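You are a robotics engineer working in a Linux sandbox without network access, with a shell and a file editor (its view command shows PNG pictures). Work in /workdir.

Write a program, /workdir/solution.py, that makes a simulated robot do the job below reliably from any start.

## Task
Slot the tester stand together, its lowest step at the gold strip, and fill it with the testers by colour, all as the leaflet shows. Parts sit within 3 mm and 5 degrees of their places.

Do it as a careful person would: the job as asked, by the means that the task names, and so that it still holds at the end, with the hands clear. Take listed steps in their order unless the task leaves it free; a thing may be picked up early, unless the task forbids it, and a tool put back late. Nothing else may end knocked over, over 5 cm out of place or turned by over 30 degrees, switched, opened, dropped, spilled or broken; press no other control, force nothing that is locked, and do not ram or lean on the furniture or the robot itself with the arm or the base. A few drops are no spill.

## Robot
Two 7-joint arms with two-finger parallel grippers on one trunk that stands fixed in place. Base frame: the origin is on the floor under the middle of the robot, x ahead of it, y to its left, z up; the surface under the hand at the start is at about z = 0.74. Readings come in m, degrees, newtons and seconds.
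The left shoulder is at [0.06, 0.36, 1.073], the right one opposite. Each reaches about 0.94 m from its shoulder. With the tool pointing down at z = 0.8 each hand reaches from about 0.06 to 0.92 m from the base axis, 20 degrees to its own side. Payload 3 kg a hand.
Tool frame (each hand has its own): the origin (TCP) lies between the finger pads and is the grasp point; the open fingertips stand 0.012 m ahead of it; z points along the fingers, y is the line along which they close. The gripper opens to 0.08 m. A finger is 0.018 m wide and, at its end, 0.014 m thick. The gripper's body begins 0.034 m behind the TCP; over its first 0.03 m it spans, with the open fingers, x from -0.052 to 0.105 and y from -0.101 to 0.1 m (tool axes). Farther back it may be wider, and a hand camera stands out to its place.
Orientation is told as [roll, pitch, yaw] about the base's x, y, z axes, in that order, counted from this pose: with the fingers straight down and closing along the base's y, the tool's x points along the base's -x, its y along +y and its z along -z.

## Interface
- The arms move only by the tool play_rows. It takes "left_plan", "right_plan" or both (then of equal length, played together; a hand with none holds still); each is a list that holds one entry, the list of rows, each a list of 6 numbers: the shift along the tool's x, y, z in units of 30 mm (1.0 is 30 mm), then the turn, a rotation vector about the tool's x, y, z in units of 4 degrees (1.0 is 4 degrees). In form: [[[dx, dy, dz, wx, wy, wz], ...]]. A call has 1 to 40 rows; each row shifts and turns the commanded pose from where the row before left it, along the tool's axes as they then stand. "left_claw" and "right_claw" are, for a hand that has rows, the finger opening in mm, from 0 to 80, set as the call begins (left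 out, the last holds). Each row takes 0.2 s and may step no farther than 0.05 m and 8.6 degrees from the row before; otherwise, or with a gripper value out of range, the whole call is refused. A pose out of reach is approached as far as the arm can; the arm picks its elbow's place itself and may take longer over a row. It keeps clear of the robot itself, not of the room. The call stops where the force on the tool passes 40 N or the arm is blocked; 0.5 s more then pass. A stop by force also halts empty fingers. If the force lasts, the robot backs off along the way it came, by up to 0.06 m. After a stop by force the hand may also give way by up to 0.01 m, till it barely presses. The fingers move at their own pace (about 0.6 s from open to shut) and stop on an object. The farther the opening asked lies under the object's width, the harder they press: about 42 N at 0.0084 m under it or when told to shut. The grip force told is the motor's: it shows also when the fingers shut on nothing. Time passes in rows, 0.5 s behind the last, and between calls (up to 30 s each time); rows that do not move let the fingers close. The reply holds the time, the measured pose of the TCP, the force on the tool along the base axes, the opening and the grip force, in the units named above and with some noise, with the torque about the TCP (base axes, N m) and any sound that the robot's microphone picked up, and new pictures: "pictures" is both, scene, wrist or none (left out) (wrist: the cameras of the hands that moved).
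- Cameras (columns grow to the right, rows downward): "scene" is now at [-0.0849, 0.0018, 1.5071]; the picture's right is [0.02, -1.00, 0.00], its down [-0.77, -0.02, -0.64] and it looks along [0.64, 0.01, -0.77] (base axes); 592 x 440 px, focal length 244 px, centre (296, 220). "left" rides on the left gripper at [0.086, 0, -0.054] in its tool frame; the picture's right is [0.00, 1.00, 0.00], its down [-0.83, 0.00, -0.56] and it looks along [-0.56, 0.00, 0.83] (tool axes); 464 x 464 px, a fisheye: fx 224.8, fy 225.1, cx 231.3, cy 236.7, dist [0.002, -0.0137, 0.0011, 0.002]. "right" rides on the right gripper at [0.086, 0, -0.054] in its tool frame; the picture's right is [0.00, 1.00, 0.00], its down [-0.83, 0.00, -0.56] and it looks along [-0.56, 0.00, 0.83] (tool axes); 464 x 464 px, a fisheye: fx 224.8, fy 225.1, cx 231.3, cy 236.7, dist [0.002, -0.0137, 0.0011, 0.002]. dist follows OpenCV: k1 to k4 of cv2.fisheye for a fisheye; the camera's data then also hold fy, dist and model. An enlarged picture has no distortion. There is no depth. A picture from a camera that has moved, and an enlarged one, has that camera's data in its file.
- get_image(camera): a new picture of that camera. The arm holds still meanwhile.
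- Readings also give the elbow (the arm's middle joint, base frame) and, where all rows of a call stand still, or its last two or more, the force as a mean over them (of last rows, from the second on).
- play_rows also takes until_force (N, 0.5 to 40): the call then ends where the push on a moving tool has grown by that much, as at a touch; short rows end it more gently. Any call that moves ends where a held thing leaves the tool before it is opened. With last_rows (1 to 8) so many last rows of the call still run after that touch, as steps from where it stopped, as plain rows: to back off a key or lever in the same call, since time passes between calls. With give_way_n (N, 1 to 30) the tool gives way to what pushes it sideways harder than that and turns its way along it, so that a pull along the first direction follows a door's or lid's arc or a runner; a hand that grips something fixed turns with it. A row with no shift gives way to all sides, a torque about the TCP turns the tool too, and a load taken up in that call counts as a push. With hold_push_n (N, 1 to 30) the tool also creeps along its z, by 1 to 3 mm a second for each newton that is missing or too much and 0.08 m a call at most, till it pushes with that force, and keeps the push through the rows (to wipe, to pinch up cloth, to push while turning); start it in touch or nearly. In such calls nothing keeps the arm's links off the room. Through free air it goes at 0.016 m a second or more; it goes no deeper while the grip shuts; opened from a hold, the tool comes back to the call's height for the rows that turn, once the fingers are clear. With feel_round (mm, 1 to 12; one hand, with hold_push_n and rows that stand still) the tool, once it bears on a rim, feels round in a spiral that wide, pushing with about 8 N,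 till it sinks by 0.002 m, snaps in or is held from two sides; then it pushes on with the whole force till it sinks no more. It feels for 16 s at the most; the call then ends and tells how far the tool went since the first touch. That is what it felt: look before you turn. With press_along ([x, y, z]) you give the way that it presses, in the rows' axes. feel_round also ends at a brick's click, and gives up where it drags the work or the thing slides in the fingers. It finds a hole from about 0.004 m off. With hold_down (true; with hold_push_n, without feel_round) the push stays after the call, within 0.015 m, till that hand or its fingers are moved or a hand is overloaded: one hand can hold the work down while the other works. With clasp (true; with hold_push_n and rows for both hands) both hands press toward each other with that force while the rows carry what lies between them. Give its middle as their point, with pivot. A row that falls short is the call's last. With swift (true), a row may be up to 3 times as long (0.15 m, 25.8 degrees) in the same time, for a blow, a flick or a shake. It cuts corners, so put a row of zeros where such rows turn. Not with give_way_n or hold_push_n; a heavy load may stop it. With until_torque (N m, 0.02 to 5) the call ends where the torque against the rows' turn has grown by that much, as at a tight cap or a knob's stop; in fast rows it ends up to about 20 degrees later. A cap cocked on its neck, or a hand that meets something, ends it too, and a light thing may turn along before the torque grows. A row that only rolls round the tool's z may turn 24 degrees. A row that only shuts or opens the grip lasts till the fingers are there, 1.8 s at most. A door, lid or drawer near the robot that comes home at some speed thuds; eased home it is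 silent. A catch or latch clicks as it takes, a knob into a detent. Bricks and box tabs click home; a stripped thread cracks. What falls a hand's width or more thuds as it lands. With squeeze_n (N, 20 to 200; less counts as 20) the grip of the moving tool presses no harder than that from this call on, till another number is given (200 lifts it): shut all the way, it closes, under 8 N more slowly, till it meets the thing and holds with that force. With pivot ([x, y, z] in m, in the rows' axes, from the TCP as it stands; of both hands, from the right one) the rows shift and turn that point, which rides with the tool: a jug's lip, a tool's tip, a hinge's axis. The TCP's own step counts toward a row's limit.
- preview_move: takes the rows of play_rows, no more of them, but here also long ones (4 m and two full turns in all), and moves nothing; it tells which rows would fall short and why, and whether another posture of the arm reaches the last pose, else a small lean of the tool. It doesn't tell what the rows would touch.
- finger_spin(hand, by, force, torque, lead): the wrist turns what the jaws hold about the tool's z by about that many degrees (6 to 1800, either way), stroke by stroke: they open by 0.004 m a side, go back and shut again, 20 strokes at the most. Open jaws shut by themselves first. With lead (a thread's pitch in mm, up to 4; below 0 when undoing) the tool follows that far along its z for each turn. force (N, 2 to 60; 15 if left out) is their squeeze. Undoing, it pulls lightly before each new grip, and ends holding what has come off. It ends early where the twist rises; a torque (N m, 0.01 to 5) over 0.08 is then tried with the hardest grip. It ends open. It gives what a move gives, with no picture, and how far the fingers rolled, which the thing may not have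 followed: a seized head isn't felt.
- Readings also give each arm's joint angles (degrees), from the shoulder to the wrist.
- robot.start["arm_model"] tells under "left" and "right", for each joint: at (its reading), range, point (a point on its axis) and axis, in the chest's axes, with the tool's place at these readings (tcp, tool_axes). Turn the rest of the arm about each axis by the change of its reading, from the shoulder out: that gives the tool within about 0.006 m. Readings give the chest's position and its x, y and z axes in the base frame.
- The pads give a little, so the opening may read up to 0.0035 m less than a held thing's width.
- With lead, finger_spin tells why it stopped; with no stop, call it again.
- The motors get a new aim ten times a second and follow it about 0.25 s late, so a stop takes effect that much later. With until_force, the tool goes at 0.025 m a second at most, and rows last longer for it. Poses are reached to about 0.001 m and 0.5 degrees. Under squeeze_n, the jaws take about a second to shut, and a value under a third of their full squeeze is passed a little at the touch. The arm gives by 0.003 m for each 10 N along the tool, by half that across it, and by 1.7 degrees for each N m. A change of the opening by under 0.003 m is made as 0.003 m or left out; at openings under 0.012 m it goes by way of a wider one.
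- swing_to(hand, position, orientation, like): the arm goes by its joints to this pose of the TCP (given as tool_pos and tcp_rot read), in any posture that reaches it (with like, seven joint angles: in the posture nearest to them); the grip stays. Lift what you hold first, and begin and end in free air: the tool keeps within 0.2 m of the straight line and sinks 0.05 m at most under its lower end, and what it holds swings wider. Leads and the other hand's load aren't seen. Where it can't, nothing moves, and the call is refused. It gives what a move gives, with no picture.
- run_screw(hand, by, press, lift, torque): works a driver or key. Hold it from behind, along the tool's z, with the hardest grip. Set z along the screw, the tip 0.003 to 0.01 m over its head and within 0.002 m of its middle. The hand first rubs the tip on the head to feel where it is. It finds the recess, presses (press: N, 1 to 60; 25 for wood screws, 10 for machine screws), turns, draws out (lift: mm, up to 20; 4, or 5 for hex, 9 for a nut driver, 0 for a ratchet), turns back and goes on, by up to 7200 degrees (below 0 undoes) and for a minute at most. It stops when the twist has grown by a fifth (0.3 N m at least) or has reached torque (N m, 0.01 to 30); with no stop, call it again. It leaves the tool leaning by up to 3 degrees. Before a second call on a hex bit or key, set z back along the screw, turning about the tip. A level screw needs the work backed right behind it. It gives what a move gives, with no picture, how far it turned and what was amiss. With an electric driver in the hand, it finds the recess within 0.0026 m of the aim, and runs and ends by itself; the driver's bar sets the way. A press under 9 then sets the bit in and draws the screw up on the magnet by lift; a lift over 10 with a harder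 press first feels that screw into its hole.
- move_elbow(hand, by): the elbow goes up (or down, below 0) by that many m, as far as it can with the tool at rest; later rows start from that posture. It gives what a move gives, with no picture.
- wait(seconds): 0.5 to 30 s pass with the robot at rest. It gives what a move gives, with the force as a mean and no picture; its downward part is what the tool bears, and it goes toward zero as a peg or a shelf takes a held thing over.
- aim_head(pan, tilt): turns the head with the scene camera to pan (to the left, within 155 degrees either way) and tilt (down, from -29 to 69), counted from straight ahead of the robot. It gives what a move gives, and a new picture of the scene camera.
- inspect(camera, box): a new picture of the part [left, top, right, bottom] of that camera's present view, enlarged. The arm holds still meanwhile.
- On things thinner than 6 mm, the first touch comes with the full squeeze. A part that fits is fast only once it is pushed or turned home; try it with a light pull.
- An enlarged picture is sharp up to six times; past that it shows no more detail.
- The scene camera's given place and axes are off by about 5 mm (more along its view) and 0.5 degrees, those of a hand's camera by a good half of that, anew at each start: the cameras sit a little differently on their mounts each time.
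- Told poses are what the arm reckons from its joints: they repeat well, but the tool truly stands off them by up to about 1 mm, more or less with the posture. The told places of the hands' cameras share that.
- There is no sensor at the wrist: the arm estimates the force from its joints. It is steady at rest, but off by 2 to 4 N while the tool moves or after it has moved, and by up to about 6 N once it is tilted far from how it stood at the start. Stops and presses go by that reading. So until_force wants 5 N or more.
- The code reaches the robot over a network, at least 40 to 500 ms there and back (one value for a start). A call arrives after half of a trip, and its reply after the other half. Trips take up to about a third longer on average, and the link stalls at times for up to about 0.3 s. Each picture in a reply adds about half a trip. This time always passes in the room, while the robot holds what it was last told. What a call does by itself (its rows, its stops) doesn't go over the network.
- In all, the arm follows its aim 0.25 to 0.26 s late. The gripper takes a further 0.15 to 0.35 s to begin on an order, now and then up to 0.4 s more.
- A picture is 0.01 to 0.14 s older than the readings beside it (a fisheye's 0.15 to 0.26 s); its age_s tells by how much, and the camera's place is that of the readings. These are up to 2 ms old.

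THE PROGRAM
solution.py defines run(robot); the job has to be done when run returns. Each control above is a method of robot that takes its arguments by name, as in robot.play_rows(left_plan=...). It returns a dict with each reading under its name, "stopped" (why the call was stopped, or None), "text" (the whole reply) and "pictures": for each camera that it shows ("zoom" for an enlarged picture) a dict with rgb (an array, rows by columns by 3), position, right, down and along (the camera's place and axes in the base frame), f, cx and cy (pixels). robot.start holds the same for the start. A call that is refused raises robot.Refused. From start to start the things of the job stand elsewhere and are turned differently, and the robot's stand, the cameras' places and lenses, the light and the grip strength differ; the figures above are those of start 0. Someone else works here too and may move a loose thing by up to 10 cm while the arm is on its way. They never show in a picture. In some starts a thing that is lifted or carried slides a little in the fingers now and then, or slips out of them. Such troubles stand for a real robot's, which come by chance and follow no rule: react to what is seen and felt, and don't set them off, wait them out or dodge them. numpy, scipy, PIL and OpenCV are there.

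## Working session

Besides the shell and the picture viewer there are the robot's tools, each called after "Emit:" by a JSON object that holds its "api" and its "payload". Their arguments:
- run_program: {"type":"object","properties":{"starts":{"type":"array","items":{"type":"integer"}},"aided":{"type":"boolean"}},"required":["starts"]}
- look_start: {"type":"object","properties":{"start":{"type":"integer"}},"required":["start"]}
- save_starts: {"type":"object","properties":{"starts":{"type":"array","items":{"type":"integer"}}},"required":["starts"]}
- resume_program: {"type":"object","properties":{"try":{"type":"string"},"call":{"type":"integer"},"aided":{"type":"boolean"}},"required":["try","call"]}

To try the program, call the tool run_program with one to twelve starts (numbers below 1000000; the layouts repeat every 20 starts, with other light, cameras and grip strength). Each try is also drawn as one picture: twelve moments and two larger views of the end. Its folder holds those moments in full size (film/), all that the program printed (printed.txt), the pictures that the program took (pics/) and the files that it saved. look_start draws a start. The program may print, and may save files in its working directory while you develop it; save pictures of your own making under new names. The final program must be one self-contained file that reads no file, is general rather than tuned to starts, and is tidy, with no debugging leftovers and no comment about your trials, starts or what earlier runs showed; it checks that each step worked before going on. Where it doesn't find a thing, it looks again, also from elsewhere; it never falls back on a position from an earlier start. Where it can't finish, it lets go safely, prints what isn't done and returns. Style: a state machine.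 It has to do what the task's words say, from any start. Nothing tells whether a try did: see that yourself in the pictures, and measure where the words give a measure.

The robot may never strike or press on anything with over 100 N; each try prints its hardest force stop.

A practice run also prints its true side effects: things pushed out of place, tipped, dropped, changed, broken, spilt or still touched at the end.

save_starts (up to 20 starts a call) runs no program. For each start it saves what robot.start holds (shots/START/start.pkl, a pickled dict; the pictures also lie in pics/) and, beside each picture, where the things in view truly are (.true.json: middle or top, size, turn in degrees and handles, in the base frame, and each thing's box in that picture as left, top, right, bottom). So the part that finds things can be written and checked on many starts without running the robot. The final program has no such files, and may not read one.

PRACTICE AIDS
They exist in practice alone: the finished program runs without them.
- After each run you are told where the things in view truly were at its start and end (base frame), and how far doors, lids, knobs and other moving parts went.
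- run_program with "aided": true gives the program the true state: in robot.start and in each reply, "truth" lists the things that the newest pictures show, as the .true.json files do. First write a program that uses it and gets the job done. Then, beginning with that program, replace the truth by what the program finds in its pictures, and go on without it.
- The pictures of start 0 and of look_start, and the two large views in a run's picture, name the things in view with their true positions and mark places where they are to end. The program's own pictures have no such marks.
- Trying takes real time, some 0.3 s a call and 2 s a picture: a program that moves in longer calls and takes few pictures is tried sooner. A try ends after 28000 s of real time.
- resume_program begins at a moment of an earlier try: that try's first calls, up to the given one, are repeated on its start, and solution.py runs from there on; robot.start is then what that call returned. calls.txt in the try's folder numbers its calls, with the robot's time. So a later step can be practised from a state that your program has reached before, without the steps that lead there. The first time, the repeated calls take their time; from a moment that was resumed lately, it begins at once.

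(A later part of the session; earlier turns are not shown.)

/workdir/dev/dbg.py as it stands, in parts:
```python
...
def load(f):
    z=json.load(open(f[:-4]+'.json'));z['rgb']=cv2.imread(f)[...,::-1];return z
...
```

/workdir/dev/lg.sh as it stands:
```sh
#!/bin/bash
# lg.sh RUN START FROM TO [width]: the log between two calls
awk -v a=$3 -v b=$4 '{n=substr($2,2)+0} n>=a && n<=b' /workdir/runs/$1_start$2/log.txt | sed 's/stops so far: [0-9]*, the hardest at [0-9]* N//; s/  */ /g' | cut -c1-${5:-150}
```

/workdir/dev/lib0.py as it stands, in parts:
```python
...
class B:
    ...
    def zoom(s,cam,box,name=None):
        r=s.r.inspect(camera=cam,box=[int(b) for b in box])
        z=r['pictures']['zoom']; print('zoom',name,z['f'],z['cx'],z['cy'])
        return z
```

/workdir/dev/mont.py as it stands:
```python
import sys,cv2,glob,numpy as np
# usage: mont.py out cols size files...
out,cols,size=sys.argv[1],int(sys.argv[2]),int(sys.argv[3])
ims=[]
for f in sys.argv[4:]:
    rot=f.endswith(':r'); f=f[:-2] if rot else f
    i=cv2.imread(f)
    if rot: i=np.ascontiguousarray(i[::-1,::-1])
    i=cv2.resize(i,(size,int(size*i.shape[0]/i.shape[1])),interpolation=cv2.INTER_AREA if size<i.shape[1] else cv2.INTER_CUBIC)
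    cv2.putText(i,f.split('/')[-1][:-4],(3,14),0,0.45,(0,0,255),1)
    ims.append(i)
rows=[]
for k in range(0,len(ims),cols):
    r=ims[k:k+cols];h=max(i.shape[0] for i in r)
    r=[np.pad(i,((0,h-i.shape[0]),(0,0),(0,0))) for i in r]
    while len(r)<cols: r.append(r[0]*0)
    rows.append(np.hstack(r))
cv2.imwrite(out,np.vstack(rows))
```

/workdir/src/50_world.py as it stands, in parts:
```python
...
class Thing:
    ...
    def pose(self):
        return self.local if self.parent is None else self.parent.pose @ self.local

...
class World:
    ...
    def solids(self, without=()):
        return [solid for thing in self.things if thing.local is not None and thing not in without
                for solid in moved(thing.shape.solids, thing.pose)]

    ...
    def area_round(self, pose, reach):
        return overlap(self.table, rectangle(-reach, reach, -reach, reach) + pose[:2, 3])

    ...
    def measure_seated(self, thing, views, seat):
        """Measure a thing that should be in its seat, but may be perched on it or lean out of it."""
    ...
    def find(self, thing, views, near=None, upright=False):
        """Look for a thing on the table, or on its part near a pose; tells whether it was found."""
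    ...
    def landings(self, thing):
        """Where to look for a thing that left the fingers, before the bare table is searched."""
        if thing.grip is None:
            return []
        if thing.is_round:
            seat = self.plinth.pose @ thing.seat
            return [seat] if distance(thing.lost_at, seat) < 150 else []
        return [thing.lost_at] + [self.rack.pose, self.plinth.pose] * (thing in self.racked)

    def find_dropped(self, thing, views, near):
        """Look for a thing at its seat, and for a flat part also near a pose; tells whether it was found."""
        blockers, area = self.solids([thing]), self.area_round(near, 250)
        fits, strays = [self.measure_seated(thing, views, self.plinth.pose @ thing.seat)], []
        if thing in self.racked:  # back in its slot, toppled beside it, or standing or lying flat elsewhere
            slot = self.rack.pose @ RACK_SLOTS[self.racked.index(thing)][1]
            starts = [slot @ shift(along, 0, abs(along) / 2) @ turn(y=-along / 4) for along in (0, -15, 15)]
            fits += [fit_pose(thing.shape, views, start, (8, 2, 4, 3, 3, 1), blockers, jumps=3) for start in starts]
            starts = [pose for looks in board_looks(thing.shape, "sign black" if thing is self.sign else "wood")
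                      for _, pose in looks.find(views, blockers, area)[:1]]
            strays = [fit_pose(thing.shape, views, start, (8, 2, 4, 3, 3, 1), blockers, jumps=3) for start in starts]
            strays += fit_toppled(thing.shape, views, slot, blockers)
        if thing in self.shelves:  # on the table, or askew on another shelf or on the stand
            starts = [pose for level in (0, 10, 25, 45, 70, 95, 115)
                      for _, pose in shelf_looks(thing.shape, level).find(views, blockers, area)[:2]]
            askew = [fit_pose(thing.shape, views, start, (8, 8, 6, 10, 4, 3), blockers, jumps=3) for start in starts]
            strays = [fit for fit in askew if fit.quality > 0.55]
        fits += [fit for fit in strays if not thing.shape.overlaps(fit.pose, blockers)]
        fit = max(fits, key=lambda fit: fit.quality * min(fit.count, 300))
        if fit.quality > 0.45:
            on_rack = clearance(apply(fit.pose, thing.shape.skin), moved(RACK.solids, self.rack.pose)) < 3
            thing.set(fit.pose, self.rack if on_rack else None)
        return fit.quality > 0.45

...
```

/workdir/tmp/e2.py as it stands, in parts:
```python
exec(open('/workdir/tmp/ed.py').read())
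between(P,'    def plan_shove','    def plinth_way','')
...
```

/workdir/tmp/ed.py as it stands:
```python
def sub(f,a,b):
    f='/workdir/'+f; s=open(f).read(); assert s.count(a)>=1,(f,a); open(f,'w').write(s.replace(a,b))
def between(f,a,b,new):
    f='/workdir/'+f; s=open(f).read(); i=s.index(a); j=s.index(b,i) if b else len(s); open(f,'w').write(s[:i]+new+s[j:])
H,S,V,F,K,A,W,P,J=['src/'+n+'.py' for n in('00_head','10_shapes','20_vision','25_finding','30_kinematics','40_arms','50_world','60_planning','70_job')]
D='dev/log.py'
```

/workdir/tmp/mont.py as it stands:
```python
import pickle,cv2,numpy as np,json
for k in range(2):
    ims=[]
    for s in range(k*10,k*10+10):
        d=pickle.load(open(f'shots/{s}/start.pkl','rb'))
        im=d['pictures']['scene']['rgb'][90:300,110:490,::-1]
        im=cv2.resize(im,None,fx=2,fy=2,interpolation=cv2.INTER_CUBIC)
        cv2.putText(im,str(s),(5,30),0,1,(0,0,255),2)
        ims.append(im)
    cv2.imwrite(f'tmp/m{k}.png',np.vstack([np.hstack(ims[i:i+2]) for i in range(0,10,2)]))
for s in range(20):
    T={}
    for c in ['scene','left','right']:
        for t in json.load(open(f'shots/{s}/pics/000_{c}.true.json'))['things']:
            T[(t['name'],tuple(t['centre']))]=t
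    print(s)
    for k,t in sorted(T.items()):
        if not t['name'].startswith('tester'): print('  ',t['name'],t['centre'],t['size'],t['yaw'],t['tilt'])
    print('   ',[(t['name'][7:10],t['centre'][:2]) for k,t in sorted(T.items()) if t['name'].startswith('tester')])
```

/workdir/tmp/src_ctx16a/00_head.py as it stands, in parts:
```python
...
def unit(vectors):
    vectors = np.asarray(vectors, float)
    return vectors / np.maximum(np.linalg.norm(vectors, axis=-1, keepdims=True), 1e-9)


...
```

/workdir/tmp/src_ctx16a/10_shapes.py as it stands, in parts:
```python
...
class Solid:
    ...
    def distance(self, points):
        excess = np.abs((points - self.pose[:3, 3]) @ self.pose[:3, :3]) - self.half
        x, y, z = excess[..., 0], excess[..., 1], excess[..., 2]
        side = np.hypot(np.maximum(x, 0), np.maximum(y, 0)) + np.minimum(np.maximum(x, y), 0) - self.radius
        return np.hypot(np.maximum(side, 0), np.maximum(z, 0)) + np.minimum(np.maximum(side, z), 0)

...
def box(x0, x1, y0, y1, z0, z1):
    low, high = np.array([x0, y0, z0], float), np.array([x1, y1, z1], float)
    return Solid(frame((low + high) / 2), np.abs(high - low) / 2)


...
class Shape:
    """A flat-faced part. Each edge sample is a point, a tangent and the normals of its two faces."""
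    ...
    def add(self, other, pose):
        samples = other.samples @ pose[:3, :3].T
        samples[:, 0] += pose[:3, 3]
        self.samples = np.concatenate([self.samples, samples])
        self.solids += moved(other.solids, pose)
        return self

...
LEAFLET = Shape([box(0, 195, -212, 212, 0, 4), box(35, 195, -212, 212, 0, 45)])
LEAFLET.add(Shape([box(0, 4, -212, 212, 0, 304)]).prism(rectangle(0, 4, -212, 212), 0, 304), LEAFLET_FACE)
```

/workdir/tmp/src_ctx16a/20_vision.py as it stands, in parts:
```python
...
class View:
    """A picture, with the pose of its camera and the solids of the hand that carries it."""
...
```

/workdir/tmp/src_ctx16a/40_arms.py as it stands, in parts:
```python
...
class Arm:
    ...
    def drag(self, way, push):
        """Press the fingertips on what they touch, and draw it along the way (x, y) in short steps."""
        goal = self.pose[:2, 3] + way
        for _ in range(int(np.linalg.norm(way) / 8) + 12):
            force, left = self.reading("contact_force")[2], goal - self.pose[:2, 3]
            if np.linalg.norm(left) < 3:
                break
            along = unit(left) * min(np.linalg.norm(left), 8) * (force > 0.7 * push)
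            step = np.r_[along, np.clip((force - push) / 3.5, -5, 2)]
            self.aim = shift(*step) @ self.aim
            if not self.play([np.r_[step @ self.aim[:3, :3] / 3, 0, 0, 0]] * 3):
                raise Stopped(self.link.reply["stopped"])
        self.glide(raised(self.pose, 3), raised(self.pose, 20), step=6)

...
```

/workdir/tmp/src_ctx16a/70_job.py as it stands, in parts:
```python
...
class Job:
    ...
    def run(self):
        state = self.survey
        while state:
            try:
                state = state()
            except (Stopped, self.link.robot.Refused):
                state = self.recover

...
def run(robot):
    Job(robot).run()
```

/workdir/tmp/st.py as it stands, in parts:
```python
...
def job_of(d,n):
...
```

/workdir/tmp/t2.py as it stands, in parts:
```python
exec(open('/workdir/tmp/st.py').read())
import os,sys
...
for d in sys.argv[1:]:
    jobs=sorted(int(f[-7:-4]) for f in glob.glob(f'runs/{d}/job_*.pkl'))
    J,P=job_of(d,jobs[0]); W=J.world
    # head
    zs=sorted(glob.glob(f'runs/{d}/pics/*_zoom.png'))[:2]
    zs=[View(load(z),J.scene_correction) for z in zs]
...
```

View /workdir/tmp/m.png

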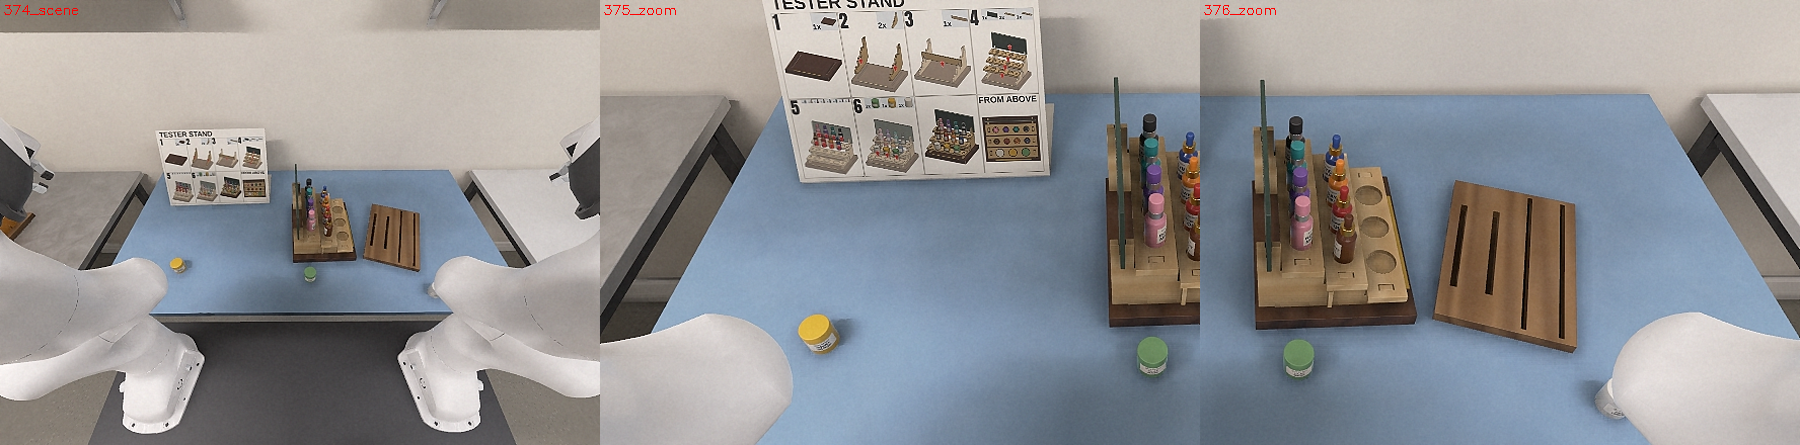

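```bash
cd /workdir; dev/lg.sh 055 353 21 42 150 | grep -v "fit "; dev/lg.sh 055 356 76 110 150 | grep -v "fit "; for f in runs/04[6-9]*/log.txt runs/05*/log.txt; do grep -H "passed its limit" $f | cut -c1-120; done
```

```text
 44.7 #21 play_ r 2 [690.4 -60.2 935.4] [ -0.1 10.1 143.6] F [ 0.8 -0.9 -1. ] gap 80.0 
 44.7 #21 LOOK right 21
 44.7 #21 camera [ 1.2 2.7 -2. -0.1 0.2 0.1] [710.3 -75.2 766. -81.3] q 0.99
 44.7 #21 camera [ 2. 0.7 -1.6 0. -0.3 0.1] [710.3 -75.2 766. -81.3] q 0.96
 44.7 #21 find rack True [ 714.5 -396. 760. -6. ] 
 44.7 #21 find leaflet True [862.5 252.9 740. 0.2] 
 44.7 #21 find pot shelf True [662.9 245.4 740. 15.4] 
 44.7 #21 find middle shelf True [690.8 128.6 740. -3.1] 
 44.7 #21 find top shelf True [544.3 362.5 740. 5.3] 
 44.7 #21 find pink spray True [ 461. -264.5 740. 0. ] 
 44.7 #21 find purple spray True [ 477.1 -143.3 740. 0. ] 
 44.7 #21 find teal spray True [444.6 276.8 740. 0. ] 
 44.7 #21 find black spray True [490.2 -88.4 740. 0. ] 
 44.7 #21 find brown dropper True [502.8 248. 740. 0. ] 
 44.7 #21 find red dropper True [ 498.3 -434.6 740. 0. ] 
 44.7 #21 find orange dropper True [492.6 176.3 740. 0. ] 
 44.7 #21 find blue dropper True [439.1 119.2 740. 0. ] 
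 44.7 #21 find white pot True [510.8 -14.8 740. 0. ] 
 44.7 #21 find yellow pot True [495.7 91.8 740. 0. ] 
 44.7 #21 find green pot True [ 497.8 -362.6 740. 0. ] 
 44.7 #21 STATE look_for 
 44.7 #21 workplace [690.3 -75.2 766. -81.3]
 44.7 #21 STATE choose
 44.7 #21 STATE draw_plinth
 61.6 #22 swing r 0 [ 359.5 -600.3 1130.2] [ -0.2 -27.7 72.1] F [0.9 1.1 0. ] gap 80.0 
 67.3 #23 swing l 0 [676.3 29.9 885.8] [-0.1 35.1 98.7] F [ 1.7 -0.7 -0.4] gap 80.0 
 68.5 #24 play_ l 3 {'left_claw': 80.0} [675.6 30.2 886.6] [-0.1 35.1 98.6] F [ 0.7 -1.8 -0.8] gap 80.0 
 68.5 #24 LOOK left 24
 70.4 #25 play_ l 5 [676. 31.7 788.4] [-0.1 35. 98.5] F [ 4.6 -3.3 -1.9] gap 80.0 
 71.9 #26 play_ l 1 {'until_force': 8} [677. 30.2 776.8] [ 0. 35. 98.6] F [ 2.6 -2.2 0.2] gap 80.0 STOP the force on the tool changed by as much as wa
 73.1 #27 play_ l 3 [676.4 30.3 776.6] [ 0. 35.2 98.6] F [-0.3 -4.4 9.2] gap 80.0 
 74.3 #28 play_ l 3 [676.4 30.4 776.6] [ 0. 35.3 98.6] F [-1.7 -3.8 12.9] gap 80.0 
 75.4 #29 play_ l 3 [671.7 29.8 776.5] [ 0. 35.4 98.7] F [ 8.1 -5. 10.7] gap 79.0 
 76.6 #30 play_ l 3 [671.6 29.8 776.5] [-0.1 35.4 98.7] F [ 7.2 -4.2 14.9] gap 79.0 
 77.8 #31 play_ l 3 [664.2 31.2 776.7] [ 0. 35.4 99. ] F [ 6.5 -2.5 14.8] gap 78.6 
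 78.9 #32 play_ l 3 [661.1 31.3 776.6] [-0.1 35.4 99.2] F [16.6 -2.4 15.1] gap 77.0 
 80.1 #33 play_ l 3 [653.7 28.6 776.5] [-0.1 35.4 99.1] F [ 7. -2.4 15.8] gap 78.7 
 81.3 #34 play_ l 3 [653.7 28.6 776.5] [-0.1 35.4 99. ] F [-4.1 -0.4 18.8] gap 78.7 
 82.4 #35 play_ l 3 [653.9 28.6 776.5] [-0.1 35.3 99. ] F [-13.3 0.6 19.3] gap 79.0 
 83.8 #36 play_ l 3 [656.7 28.7 776.5] [ 0. 35.3 99. ] F [ 1.9 -2.4 0.5] gap 79.8 STOP the force on the tool passed its limit at 40 N (the readings ar
 83.8 #36 STATE recover
 85.4 #37 STATE choose
 85.4 #37 STATE draw_plinth
 86.5 #38 play_ l 1 [656.4 29.4 798.9] [ 0. 35.2 99. ] F [ 1.6 -2.5 -1.5] gap 80.0 
 87.6 #39 swing l 0 [675.4 30.4 886.2] [ 0.1 35.2 98.5] F [ 3.9 -1.8 -2.7] gap 80.0 
 88.7 #40 play_ l 3 {'left_claw': 80.0} [676. 31.5 886.5] [ 0. 35.3 98.5] F [ 3.6 -1.8 -1.7] gap 80.0 
 88.7 #40 LOOK left 40
 88.7 #40 STATE choose
 88.7 #40 STATE take left cheek right turn 0 grip [0] seating True
 96.8 #41 swing l 0 [ 359.9 600. 1130.4] [ -0.1 -28. -71.9] F [ 3.2 -1.4 0. ] gap 80.0 
101.0 #42 swing r 0 [ 753.1 -324.8 899.6] [ 0. -19.9 -6.2] F [ 3.1 0.7 -0.9] gap 80.0 
185.2 #76 play_ r 3 [ 470. -474.3 865.5] [ -0.2 -19.7 90.2] F [ 0.8 -0.1 0.1] gap 26.1 
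185.2 #76 STATE choose
185.2 #76 STATE draw_plinth
186.4 #77 play_ r 1 [ 470.1 -474.4 899.6] [ -0.2 -19.7 90.1] F [ 1.1 1. -0.4] gap 26.1 
189.2 #78 swing r 0 [658.5 10.4 899.4] [ 0. 35. -179.7] F [0.9 1. 0.1] gap 26.1 
191.0 #79 play_ r 3 {'right_claw': 80.0} [658.5 10.1 886.6] [ 0. 34.8 -179.8] F [0. 0.4 0.8] gap 80.0 
191.0 #79 LOOK right 79
193.1 #80 play_ r 5 [658.5 8. 788.4] [ -0.1 34.9 -179.8] F [ 0.7 -0.1 0. ] gap 80.0 
194.8 #81 play_ r 1 {'until_force': 8} [659.2 8.4 776.9] [ 0. 34.8 -179.7] F [1. 0.9 1.1] gap 80.0 STOP the force on the tool changed by as much as wa
196.1 #82 play_ r 3 [659.3 8.5 776.7] [ -0.1 35. -179.8] F [-1.4 -1.7 9. ] gap 80.0 
197.4 #83 play_ r 3 [659.3 8.5 776.7] [ -0.1 35.1 -179.8] F [-2.4 -2.7 12.8] gap 80.0 
198.7 #84 play_ r 3 [655.7 8.3 777.7] [ -0.2 35.7 -179.8] F [12.4 1.4 12.6] gap 79.6 
200.0 #85 play_ r 3 [650.1 7.7 778.8] [ -0.2 35.8 179.9] F [15.8 1.4 14.7] gap 79.6 
201.3 #86 play_ r 3 [641.4 8.1 779.4] [ -0.3 36. 179.8] F [15.8 0.1 18.1] gap 79.6 
202.6 #87 play_ r 3 [634.8 7.5 780.1] [ -0.3 36. 179.8] F [18. 1.4 17. ] gap 79.6 
203.9 #88 play_ r 3 [626.3 8.7 779.3] [ -0.9 35.8 179.1] F [17.1 1.1 16.8] gap 79.6 
205.2 #89 play_ r 3 [618.7 7.6 779.8] [ -0.6 35.8 179.2] F [18.8 1.5 16.9] gap 79.6 
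206.3 #90 play_ r 3 [616.3 7.8 778.8] [ -0.4 35.8 179.3] F [ 0.1 0.8 -0.1] gap 80.0 STOP the force on the tool passed its limit at 40 N (the readings 
206.3 #90 STATE recover
208.0 #91 STATE choose
208.0 #91 STATE draw_plinth
209.2 #92 play_ r 1 [616.7 7.6 799.8] [ -0.4 35.8 179.4] F [ 0. 0.6 -1.6] gap 80.0 
210.7 #93 swing r 0 [658.7 53.6 886.9] [ 0. 35. -179.9] F [-0.5 -0.1 -1.9] gap 80.0 
212.0 #94 play_ r 3 {'right_claw': 80.0} [658.4 53.8 886.5] [ -0.1 35.1 -179.9] F [-0.2 0. -1.5] gap 80.0 
212.0 #94 LOOK right 94
212.0 #94 STATE choose
212.0 #94 STATE draw_plinth
217.2 #95 swing r 0 [646.5 9.7 886.5] [ -0.1 35.2 179.6] F [ 0. 1.1 -0.4] gap 80.0 
218.5 #96 play_ r 3 {'right_claw': 80.0} [645.9 10.2 886.4] [ -0.1 35.1 179.7] F [ 0.5 0.6 -0.3] gap 80.0 
218.5 #96 LOOK right 96
218.5 #96 STATE choose
218.5 #96 STATE draw_plinth
223.3 #97 swing r 0 [614.1 10.9 886.1] [ -0.1 35.2 179.6] F [2.4 1.4 0.4] gap 80.0 
224.6 #98 play_ r 3 {'right_claw': 80.0} [614.4 10.6 886.2] [ -0.1 35.1 179.7] F [2.2 0.9 0.7] gap 80.0 
224.6 #98 LOOK right 98
226.7 #99 play_ r 5 [614.4 10.3 788.2] [ -0.1 35.1 179.7] F [-0.9 1.3 -0.1] gap 80.0 
228.3 #100 play_ r 1 {'until_force': 8} [614.6 10.4 776.9] [ 0. 35.1 179.6] F [-0.3 1.2 0.4] gap 80.0 STOP the force on the tool changed by as much as
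229.6 #101 play_ r 3 [614.5 10.4 776.6] [ 0.1 35.3 179.6] F [1. 0.7 7.9] gap 80.0 
231.1 #102 play_ r 3 [614.5 10.4 776.6] [ 0.1 35.3 179.5] F [-0.9 -1.3 14.8] gap 80.0 
232.4 #103 play_ r 3 [612.5 10. 777.1] [ -0.1 35.7 179.4] F [12.5 1.6 12.5] gap 80.0 
233.7 #104 play_ r 3 [606.1 9.5 778.2] [ -0.3 35.8 179. ] F [15.8 0.8 16.4] gap 79.6 
235.0 #105 play_ r 3 [599.2 9.4 779.2] [ -0.5 35.9 178.7] F [17.9 -0.6 10.4] gap 79.6 
236.3 #106 play_ r 3 [598.4 9.2 779.2] [ -0.5 36. 178.7] F [18.3 -1.9 21.9] gap 79.6 
237.6 #107 play_ r 3 [591.1 9.6 779.5] [ -0.4 36.1 178.7] F [19.7 0.6 19.9] gap 79.6 
238.9 #108 play_ r 3 [582.5 10.9 780. ] [ -0.3 36. 178.8] F [17.4 2. 18.8] gap 79.6 
240.2 #109 play_ r 3 [573.9 10.3 779.8] [ -0.3 35.8 178.8] F [16.5 0.3 15.4] gap 80.0 
242.1 #110 play_ r 6 [572.7 10. 799.4] [ -0.4 35.7 178.8] F [ 0.6 0.8 -2.6] gap 80.0 
runs/055_start353/log.txt: 83.8 #36     play_ l 3  [656.7  28.7 776.5] [ 0.  35.3 99. ] F [ 1.9 -2.4  0.5] gap 79.8 STOP
runs/055_start356/log.txt:206.3 #90     play_ r 3  [616.3   7.8 778.8] [ -0.4  35.8 179.3] F [ 0.1  0.8 -0.1] gap 80.0 S
```

```bash
cd /workdir; python3 - <<'E'
exec(open('/workdir/tmp/ed.py').read())
sub(A,'''            if np.linalg.norm(left) < 3:
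                break
''','''            if left @ unit(way) < 3:
                break
''')
sub(S,'''LEAFLET.add(Shape([box(0, 4, -212, 212, 0, 304)])''','''LEAFLET.add(Shape([box(0, 40, -212, 212, 0, 304)])''')
sub(W,'''        """Where to look for a thing that left the fingers, before the bare table is searched."""
        if thing.grip is None:
            return []
        if thing.is_round:
            seat = self.plinth.pose @ thing.seat
            return [seat] if distance(thing.lost_at, seat) < 150 else []
        return [thing.lost_at] + [self.rack.pose, self.plinth.pose] * (thing in self.racked)
''','''        """Where to look for a thing that went missing, before the whole table is searched."""
        if thing.lost_at is None:
            return []
        return [thing.lost_at] + [self.rack.pose, self.plinth.pose] * (thing in self.racked)
''')
E
grep -n "lost_at\|\.grip is None\|thing.grip)" src/*.py; dev/lg.sh 055 354 419 445 150 | grep -v "fit "; dev/lg.sh 055 362 333 342 150;  dev/lg.sh 055 357 154 162 150
```

```text
src/50_world.py:53:    lost_at: np.ndarray = None  # its last pose before it went missing
src/50_world.py:87:        self.lost_at = self.pose
src/50_world.py:199:        return next((thing for thing in waiting if thing.local is None and (thing is waiting[0] or thing.grip)), None)
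src/50_world.py:321:        if thing.lost_at is None:
src/50_world.py:323:        return [thing.lost_at] + [self.rack.pose, self.plinth.pose] * (thing in self.racked)
src/50_world.py:355:        may_lie = standing_tester and thing.lost_at is not None and fit.quality < 0.8  # end-on, a pot seems to stand
src/70_job.py:453:                self.world.find(thing, views, upright=thing.lost_at is None and not thing.failures)
856.8 #419 play_ r 1 {'right_claw': 0.0} [ 410. -292.2 771. ] [ 0. -20.1 -179.9] F [ 1. -1.1 1.6] gap 39.2 
858.2 #420 play_ r 3 [ 410. -292.3 796.1] [ 0. -20.1 -180. ] F [ 2.8 0.3 -0.9] gap 39.2 
858.2 #420 STATE put green pot right turn 180 grip [0] seating True
859.8 #421 play_ r 3 [ 409.5 -292.2 900.3] [ 0. -20.1 -180. ] F [ 2.3 -0.7 0.6] gap 31.7 heard: thud
860.8 #422 swing r 0 [ 410.5 -292.3 900.5] [ 0. -20. -180.] F [ 2. -0.8 -0.1] gap 0.0 STOP the held thing left the tool stopped (right hand): the held
860.8 #422 STATE recover
862.5 #423 STATE failed green pot
862.5 #423 STATE choose
862.5 #423 STATE search
863.5 #424 play_ l 1 [ 360.3 600.1 1130.1] [ 0. -28.1 -72. ] F [-0.8 0.3 0.2] gap 26.8 
864.9 #425 play_ r 3 [ 410.8 -292.8 1009.7] [ 0. -19.9 -180. ] F [2.7 1. 0.5] gap 0.0 
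864.9 #425 STATE look_for 
867.6 #426 swing r 0 [ 360.3 -599.8 1130.5] [ -0.3 -27.9 71.8] F [ 3.6 0.8 -0.4] gap 0.0 
868.9 #429 find green pot True [ 487.5 -288.2 760.2 -158.9] LYING 
868.9 #429 STATE choose
868.9 #429 STATE take green pot left turn 0 grip [6] seating True
875.7 #430 swing l 0 [ 643.8 320.1 1057.5] [ -15.8 11.1 -111.7] F [0.1 0.5 1.3] gap 26.8 
879.2 #431 swing l 0 [ 456.5 -300. 950.2] [ -0.2 54. -159.1] F [0.4 1.3 0.9] gap 26.8 
881.7 #432 play_ l 5 {'left_claw': 52.5} [ 456. -300.1 860. ] [ -0.2 54. -159.1] F [-1.9 1.3 0.5] gap 52.8 
881.7 #432 LOOK left 432
881.7 #432 find green pot True [ 489.9 -290.5 760.2 -168. ] LYING near
884.1 #433 play_ l 5 [ 456.9 -298.2 799.4] [ -0.2 54.2 -168.2] F [-1.3 1.6 1.9] gap 52.8 
886.4 #434 play_ l 1 {'until_force': 10} [ 456.4 -297.2 763.1] [ -0.3 54.1 -168.3] F [-0.9 1. 0.5] gap 52.8 
888.3 #435 play_ l 1 {'left_claw': 0.0} [ 456.3 -297.3 763.2] [ -0.3 54.1 -168.3] F [-1.2 0.6 0.4] gap 39.2 
889.7 #436 play_ l 3 [ 455.9 -297.3 787.3] [ -0.3 54. -168.3] F [-0.5 1.3 0.2] gap 39.2 
889.7 #436 STATE put green pot left turn 0 grip [6] seating True
891.5 #437 play_ l 4 [ 456.6 -297.9 911.1] [ -0.1 54.1 -167.9] F [ 0.2 0.9 -0.6] gap 0.0 STOP the held thing left the tool 
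891.5 #437 STATE recover
893.3 #438 STATE failed green pot
893.3 #438 STATE choose
893.3 #438 STATE search
894.7 #439 play_ l 3 [ 456.6 -298. 1009.6] [ -0.2 53.9 -168. ] F [-0.6 -0.7 1. ] gap 0.0 
895.7 #440 play_ r 1 [ 359.9 -600. 1130. ] [ -0.2 -27.8 72. ] F [ 1. -0.4 0.3] gap 0.0 
895.7 #440 STATE look_for 
899.2 #441 swing l 0 [ 634.1 325.1 1077.5] [ -13.1 13.4 -115.8] F [-0.2 1.1 0.9] gap 0.0 
901.9 #442 swing l 0 [ 360.1 599.3 1130. ] [ 0.1 -28.1 -71.8] F [ 0.4 -0.8 -0.3] gap 0.0 
903.2 #445 find green pot True [ 473.4 -251.1 740. 0. ] 
903.2 #445 STATE choose
903.2 #445 STATE take green pot right turn 150 grip [0] seating True
696.0 #333 play_ r 1 {'until_force': 10} [ 431.7 -406.7 771.1] [ 0. -20.1 150. ] F [ 0.9 1.4 -0.2] gap 52.8 
698.0 #334 play_ r 1 {'right_claw': 0.0} [ 431.6 -406.7 771.2] [ 0. -20.1 150. ] F [ 0.9 1.4 -0.4] gap 0.0 
699.5 #335 play_ r 1 {'right_claw': 52.5} [ 431.6 -406.7 771.2] [ 0. -20.1 150. ] F [ 1. 1.3 -0.3] gap 52.8 
700.8 #336 play_ r 2 [ 431.9 -407.2 859.4] [ 0. -19.9 150. ] F [ 0.3 -0.1 -1.4] gap 52.8 
700.8 #336 STATE failed white pot
700.8 #336 STATE choose
700.8 #336 STATE take white pot right turn 150 grip [1] seating True
702.7 #337 swing r 0 [ 432. -407.6 860.5] [ 0.2 -27.9 150. ] F [-0.9 0.5 0. ] gap 52.8 
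704.1 #338 play_ r 3 {'right_claw': 52.5} [ 431.9 -407.2 860.4] [ 0.2 -27.9 150. ] F [-1.2 0.3 -0.3] gap 52.8 
704.1 #338 LOOK right 338
704.1 #338 fit POT pr 5.0 d [-5.8 8.2 0. -0. -0. -0. ] q 0.06 114 1.0
704.1 #338 fit POT pr 5 d [ 4.9 -0.7 -0. 0. 0. 0. ] q 1.00 114 1.0
704.1 #338 fit POT pr 5 d [ 7.6 5.9 -0. -0. -0. 4.3] q 0.36 108 1.0
704.1 #338 fit POT pr 5 d [-4.4 7.4 -0. -0. -0. -0.5] q 0.02 112 1.0
704.1 #338 fit POT pr 5 d [-1.7 0.1 -0. -0. -0. 0.5] q 0.01 114 1.0
704.1 #338 fit POT pr 5 d [ 9.4 -4.2 0. 0. 0. -0.2] q 0.09 108 0.9
704.1 #338 fit POT pr 5 d [-14.4 1.6 0. -0. -0. 0.9] q 0.16 112 1.0
704.1 #338 fit POT pr 5 d [11.1 2.2 0. -0. -0. 1.4] q 0.14 106 1.0
704.1 #338 find white pot True [ 476.9 -441.8 740. 0. ] near
704.1 #338 STATE failed white pot
704.1 #338 STATE choose
704.1 #338 STATE take white pot right turn 105 grip [0] seating True
707.1 #339 swing r 0 [ 477.1 -441.7 859.8] [ 0.1 -20. 104.9] F [0.9 1.2 0.2] gap 52.8 
708.6 #340 play_ r 3 {'right_claw': 52.5} [ 477.1 -441.5 859.8] [ 0. -20. 105.1] F [0.9 1.2 0.3] gap 52.8 
708.6 #340 LOOK right 340
708.6 #340 fit POT pr 5.0 d [-0.6 0.8 -0. 0. 0. 0. ] q 0.96 114 1.0
710.6 #341 play_ r 4 [ 476.5 -441. 806.7] [ 0. -20. 105.1] F [0.5 0.3 0.7] gap 52.8 
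712.9 #342 play_ r 1 {'until_force': 10} [ 476.1 -440.4 771.4] [ 0. -20. 105.1] F [ 0.2 1. -1.3] gap 52.8 
271.3 #154 play_ l 1 {'until_force': 10} [495.6 377.4 757.3] [ -0.1 -0.2 -101.3] F [-0.3 -0.5 0.8] gap 33.9 
272.5 #155 play_ l 1 {'left_claw': 0.0} [495.5 377.4 757.3] [ -0.1 -0.2 -101.3] F [-0.3 -0.4 0.7] gap 0.0 
273.8 #156 play_ l 1 {'left_claw': 35.0} [495.5 377.4 757.3] [ -0.1 -0.2 -101.3] F [ 0.3 -0.4 0.8] gap 35.0 
275.0 #157 play_ l 3 [495.7 377.3 859.8] [ 0. -0.1 -101.3] F [ 0.3 -1.1 -0.8] gap 35.0 
275.0 #157 STATE failed middle shelf
275.0 #157 STATE choose
275.0 #157 STATE take middle shelf left turn 180 grip [0] seating True
276.3 #158 play_ l 3 {'left_claw': 35.0} [495.5 377.2 859.8] [ -0.1 -0.2 -101.2] F [ 0.3 -0.9 -0.3] gap 35.0 
276.3 #158 LOOK left 158
276.3 #158 fit group1 pr 5.0 d [ 1.1 5. -0. -0. 0. 2.4] q 0.11 388 1.0
276.3 #158 fit group1 pr 1 d [ 0.2 0.4 -0. 0. -0. -0.1] q 0.10 388 1.0
276.3 #158 fit group1 pr 16 d [25.8 3.1 0. 0. -0. 9.7] q 0.22 388 1.0
276.3 #158 fit BOTTLE_SHELF pr 5 d [-2.6 -1.2 0. -0. 0. 0.4] q 1.00 256 1.0
276.3 #158 fit BOTTLE_SHELF pr 5 d [15.3 2. 0. -0. -0. 0.4] q 0.61 256 1.0
276.3 #158 fit BOTTLE_SHELF pr 5 d [ 5.7 -0.3 -0. -0. -0. 0.4] q 0.32 256 1.0
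276.3 #158 fit group0 pr 1 d [ 0.7 -0.3 -0. 0. -0. 0. ] q 0.12 96 1.0
276.3 #158 fit group0 pr 1 d [-0. 0.1 0. -0. 0. -0. ] q 1.00 128 1.0
276.3 #158 fit group0 pr 1 d [-0.6 0.3 0. -0. 0. -0. ] q 0.06 96 1.0
276.3 #158 fit group0 pr 1 d [-0. 0.1 0. 0. 0. -0. ] q 0.76 128 1.0
276.3 #158 fit group0 pr 1 d [-0.2 -0.4 -0. 0. 0. -0. ] q 0.08 96 1.0
276.3 #158 fit group0 pr 1 d [-0.9 0.5 -0. -0. -0. 0. ] q 0.16 128 1.0
276.3 #158 find middle shelf True [491.1 434.5 740. -1.6] near
276.3 #158 fit group1 pr 5.0 d [ 0. 0.1 0. -0. 0. -0. ] q 0.76 202 0.5
276.3 #158 STATE failed middle shelf
276.3 #158 STATE choose
276.3 #158 STATE take middle shelf left turn 0 grip [0] seating True
282.5 #159 swing l 0 [491.1 434.3 860.2] [ 0.1 -0.1 88.2] F [ 0.2 -0.1 -0.1] gap 35.0 
283.7 #160 play_ l 3 {'left_claw': 35.0} [491. 434.2 860.1] [ 0.1 -0.1 88.2] F [ 0.1 -0.2 -0.1] gap 35.0 
283.7 #160 LOOK left 160
283.7 #160 fit group1 pr 5.0 d [-0.5 -0. 0. 0. -0. 0.1] q 0.97 388 1.0
285.4 #161 play_ l 4 [491.2 434.3 793.3] [ 0.1 -0.1 88.2] F [-0.3 -0.5 1. ] gap 35.0 
287.5 #162 play_ l 1 {'until_force': 10} [491.2 434.2 757. ] [ 0.1 -0.1 88.2] F [-1.3 -0.1 1.2] gap 35.0 
```

```bash
cd /workdir; ls runs/055_start354/pics | grep png | tail -24 | tr '\n' ' '; python3 - <<'E'
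import cv2,glob,numpy as np
fs=sorted(glob.glob('runs/055_start354/pics/*zoom.png'))[-3:]+sorted(glob.glob('runs/055_start360/pics/*zoom.png'))[-3:]
import subprocess
subprocess.run(['python3','dev/mont.py','tmp/m.png','3','660']+fs)
E
```

```text
437_right.png 441_right.png 444_right.png 452_right.png 455_right.png 459_right.png 462_right.png 474_scene.png 475_zoom.png 476_zoom.png 479_left.png 490_scene.png 491_zoom.png 492_zoom.png 494_right.png 501_right.png 504_right.png 508_right.png 511_scene.png 512_zoom.png 513_left.png 514_zoom.png 515_right.png 516_zoom.png 
```

View /workdir/tmp/m.png

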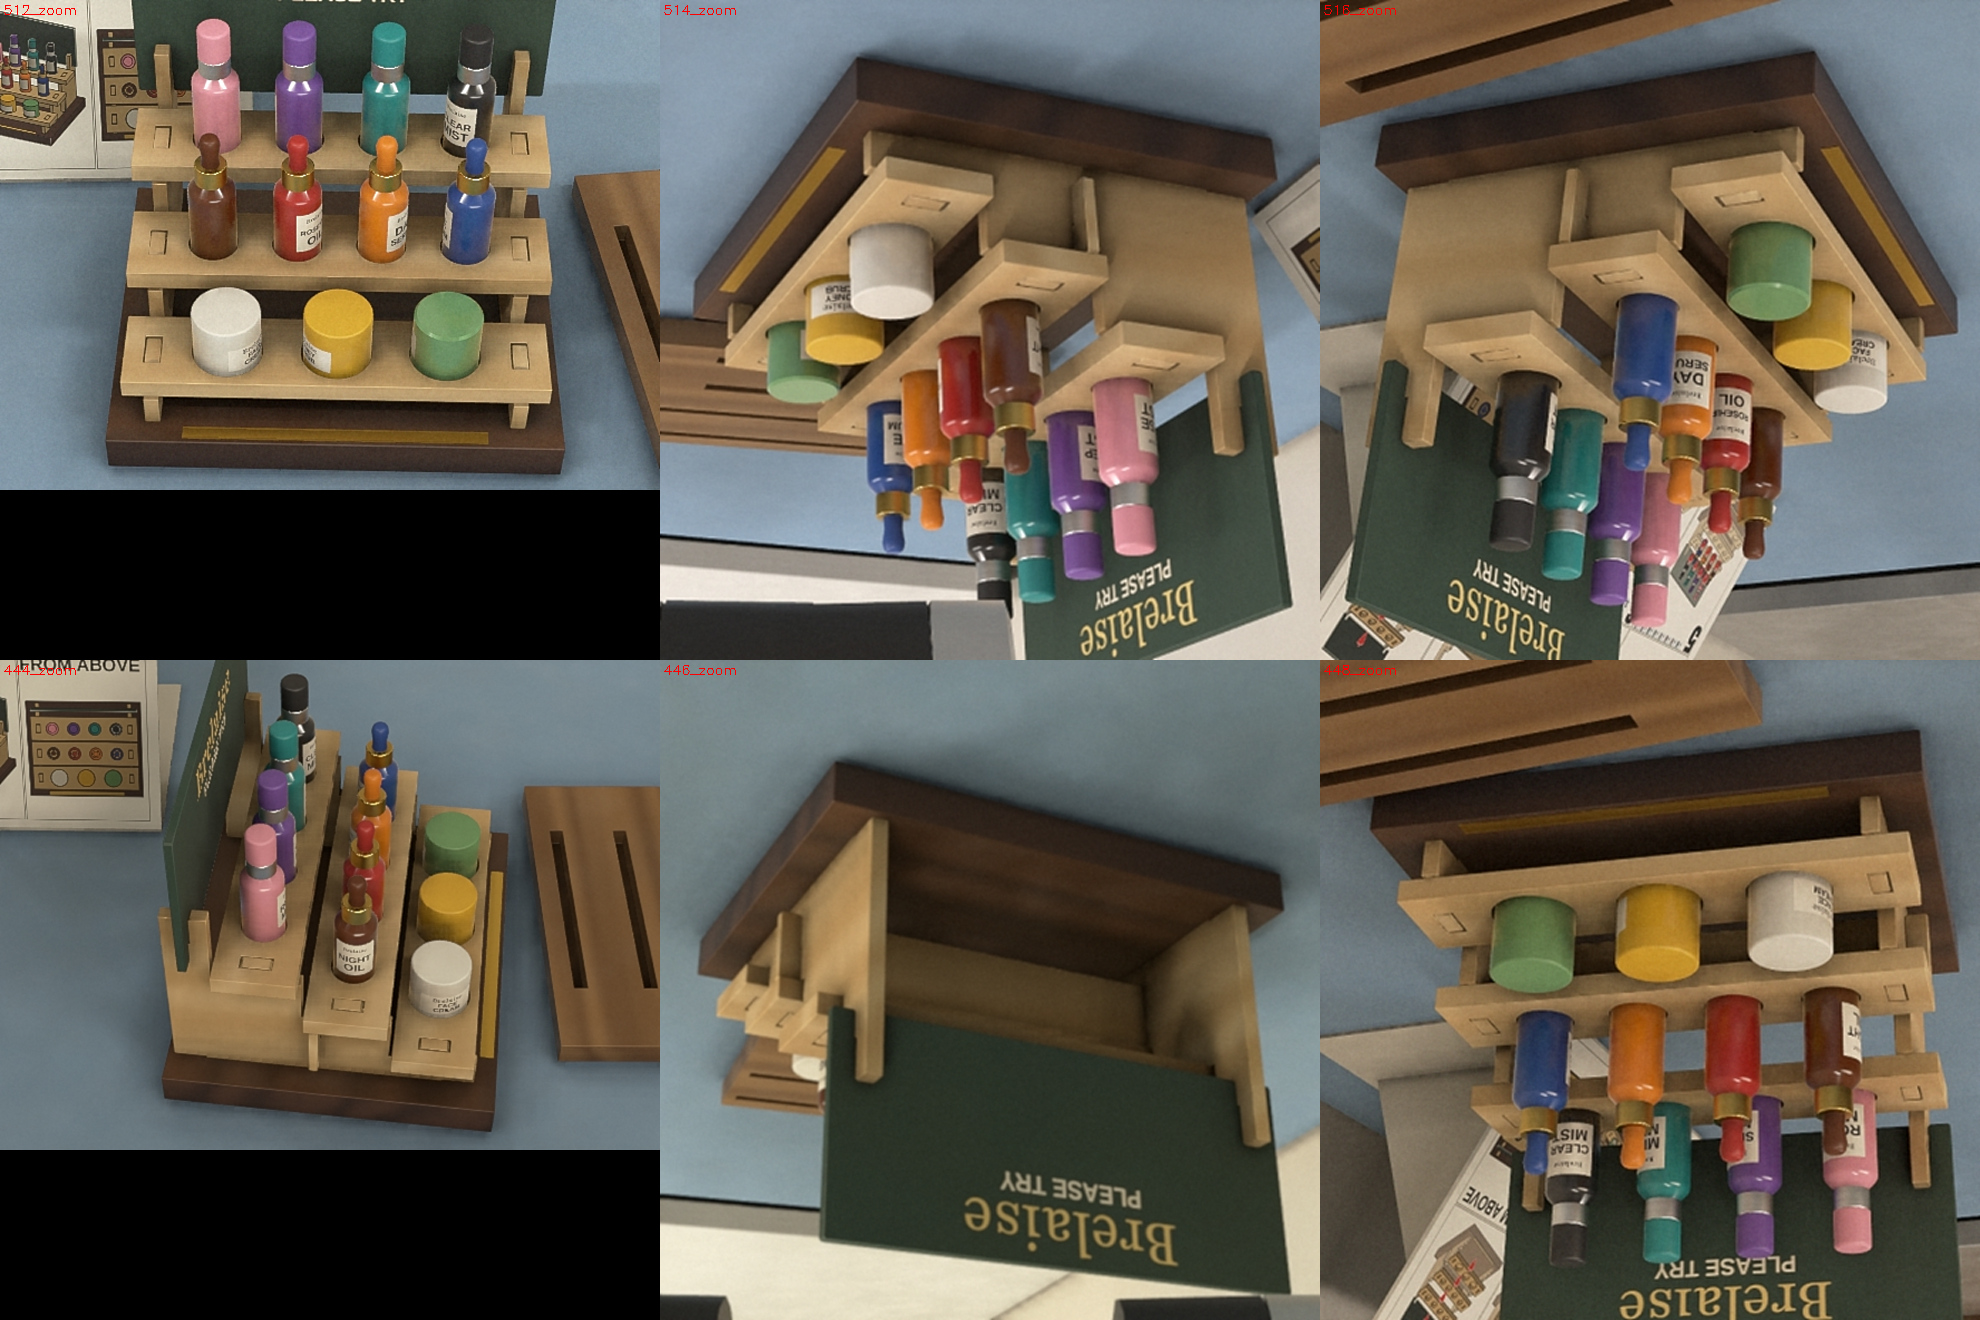

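```bash
cd /workdir; python3 - <<'E'
exec(open('/workdir/tmp/ed.py').read())
sub(W,'''        """Where to look for a thing that went missing, before the whole table is searched."""
        if thing.lost_at is None:
            return []
''','''        """Where to look for a thing that left the fingers, before the whole table is searched."""
        if thing.grip is None:
            return []
''')
sub(W,'''        """Look for a thing at its seat, and for a flat part also near a pose; tells whether it was found."""
        blockers, area = self.solids([thing]), self.area_round(near, 250)
        fits, strays = [self.measure_seated(thing, views, self.plinth.pose @ thing.seat)], []
''','''        """Look for a thing near a pose, and at its seat; tells whether it was found."""
        blockers, area, seat = self.solids([thing]), self.area_round(near, 250), self.plinth.pose @ thing.seat
        if thing.is_round and (self.find(thing, views, near) or distance(near, seat) > 150):
            return thing.local is not None
        fits, strays = [self.measure_seated(thing, views, seat)], []
''')
E
cat > tmp/t3.py <<'E'
exec(open('/workdir/tmp/st.py').read())
import os,sys
for d in sys.argv[1:]:
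    jobs=sorted(int(f[-7:-4]) for f in glob.glob(f'runs/{d}/job_*.pkl'))
    J,P=job_of(d,jobs[0]); W=J.world
    zs=sorted(glob.glob(f'runs/{d}/pics/*_zoom.png'))[:2]
    zs=[View(load(z),J.scene_correction) for z in zs]
    bl=W.solids(); out=[]
    for t in W.testers:
        for nm,L,k in (('up',t.looks,1),('ly',t.fallen,.85)):
            for m,p in L.find(zs,bl,W.table)[:1]:
                if m*k>0.25: out.append('%s %s %.2f %s'%(t.name,nm,m*k,p[:2,3].round()))
    print(d,W.leaflet.pose[:2,3].round(),out,flush=True)
E
time python3 tmp/t3.py $(cd runs; ls -d 055_*) 2>&1 | tail -90
```

```text
055_start352 [854. 326.] []
055_start353 [862. 253.] []
055_start354 [802. 228.] []
055_start355 [661. 345.] []
055_start356 [864. 401.] []
055_start357 [653. 278.] []
055_start358 [773. 403.] []
055_start359 [745. 369.] []
055_start360 [744. 337.] []
055_start361 [880. 423.] ['white pot ly 0.76 [881. 582.]', 'green pot ly 0.30 [881. 582.]']
055_start362 [768. 307.] []
055_start363 [766. 401.] []
real	1m54.109s
user	3m24.766s
sys	0m1.525s
```

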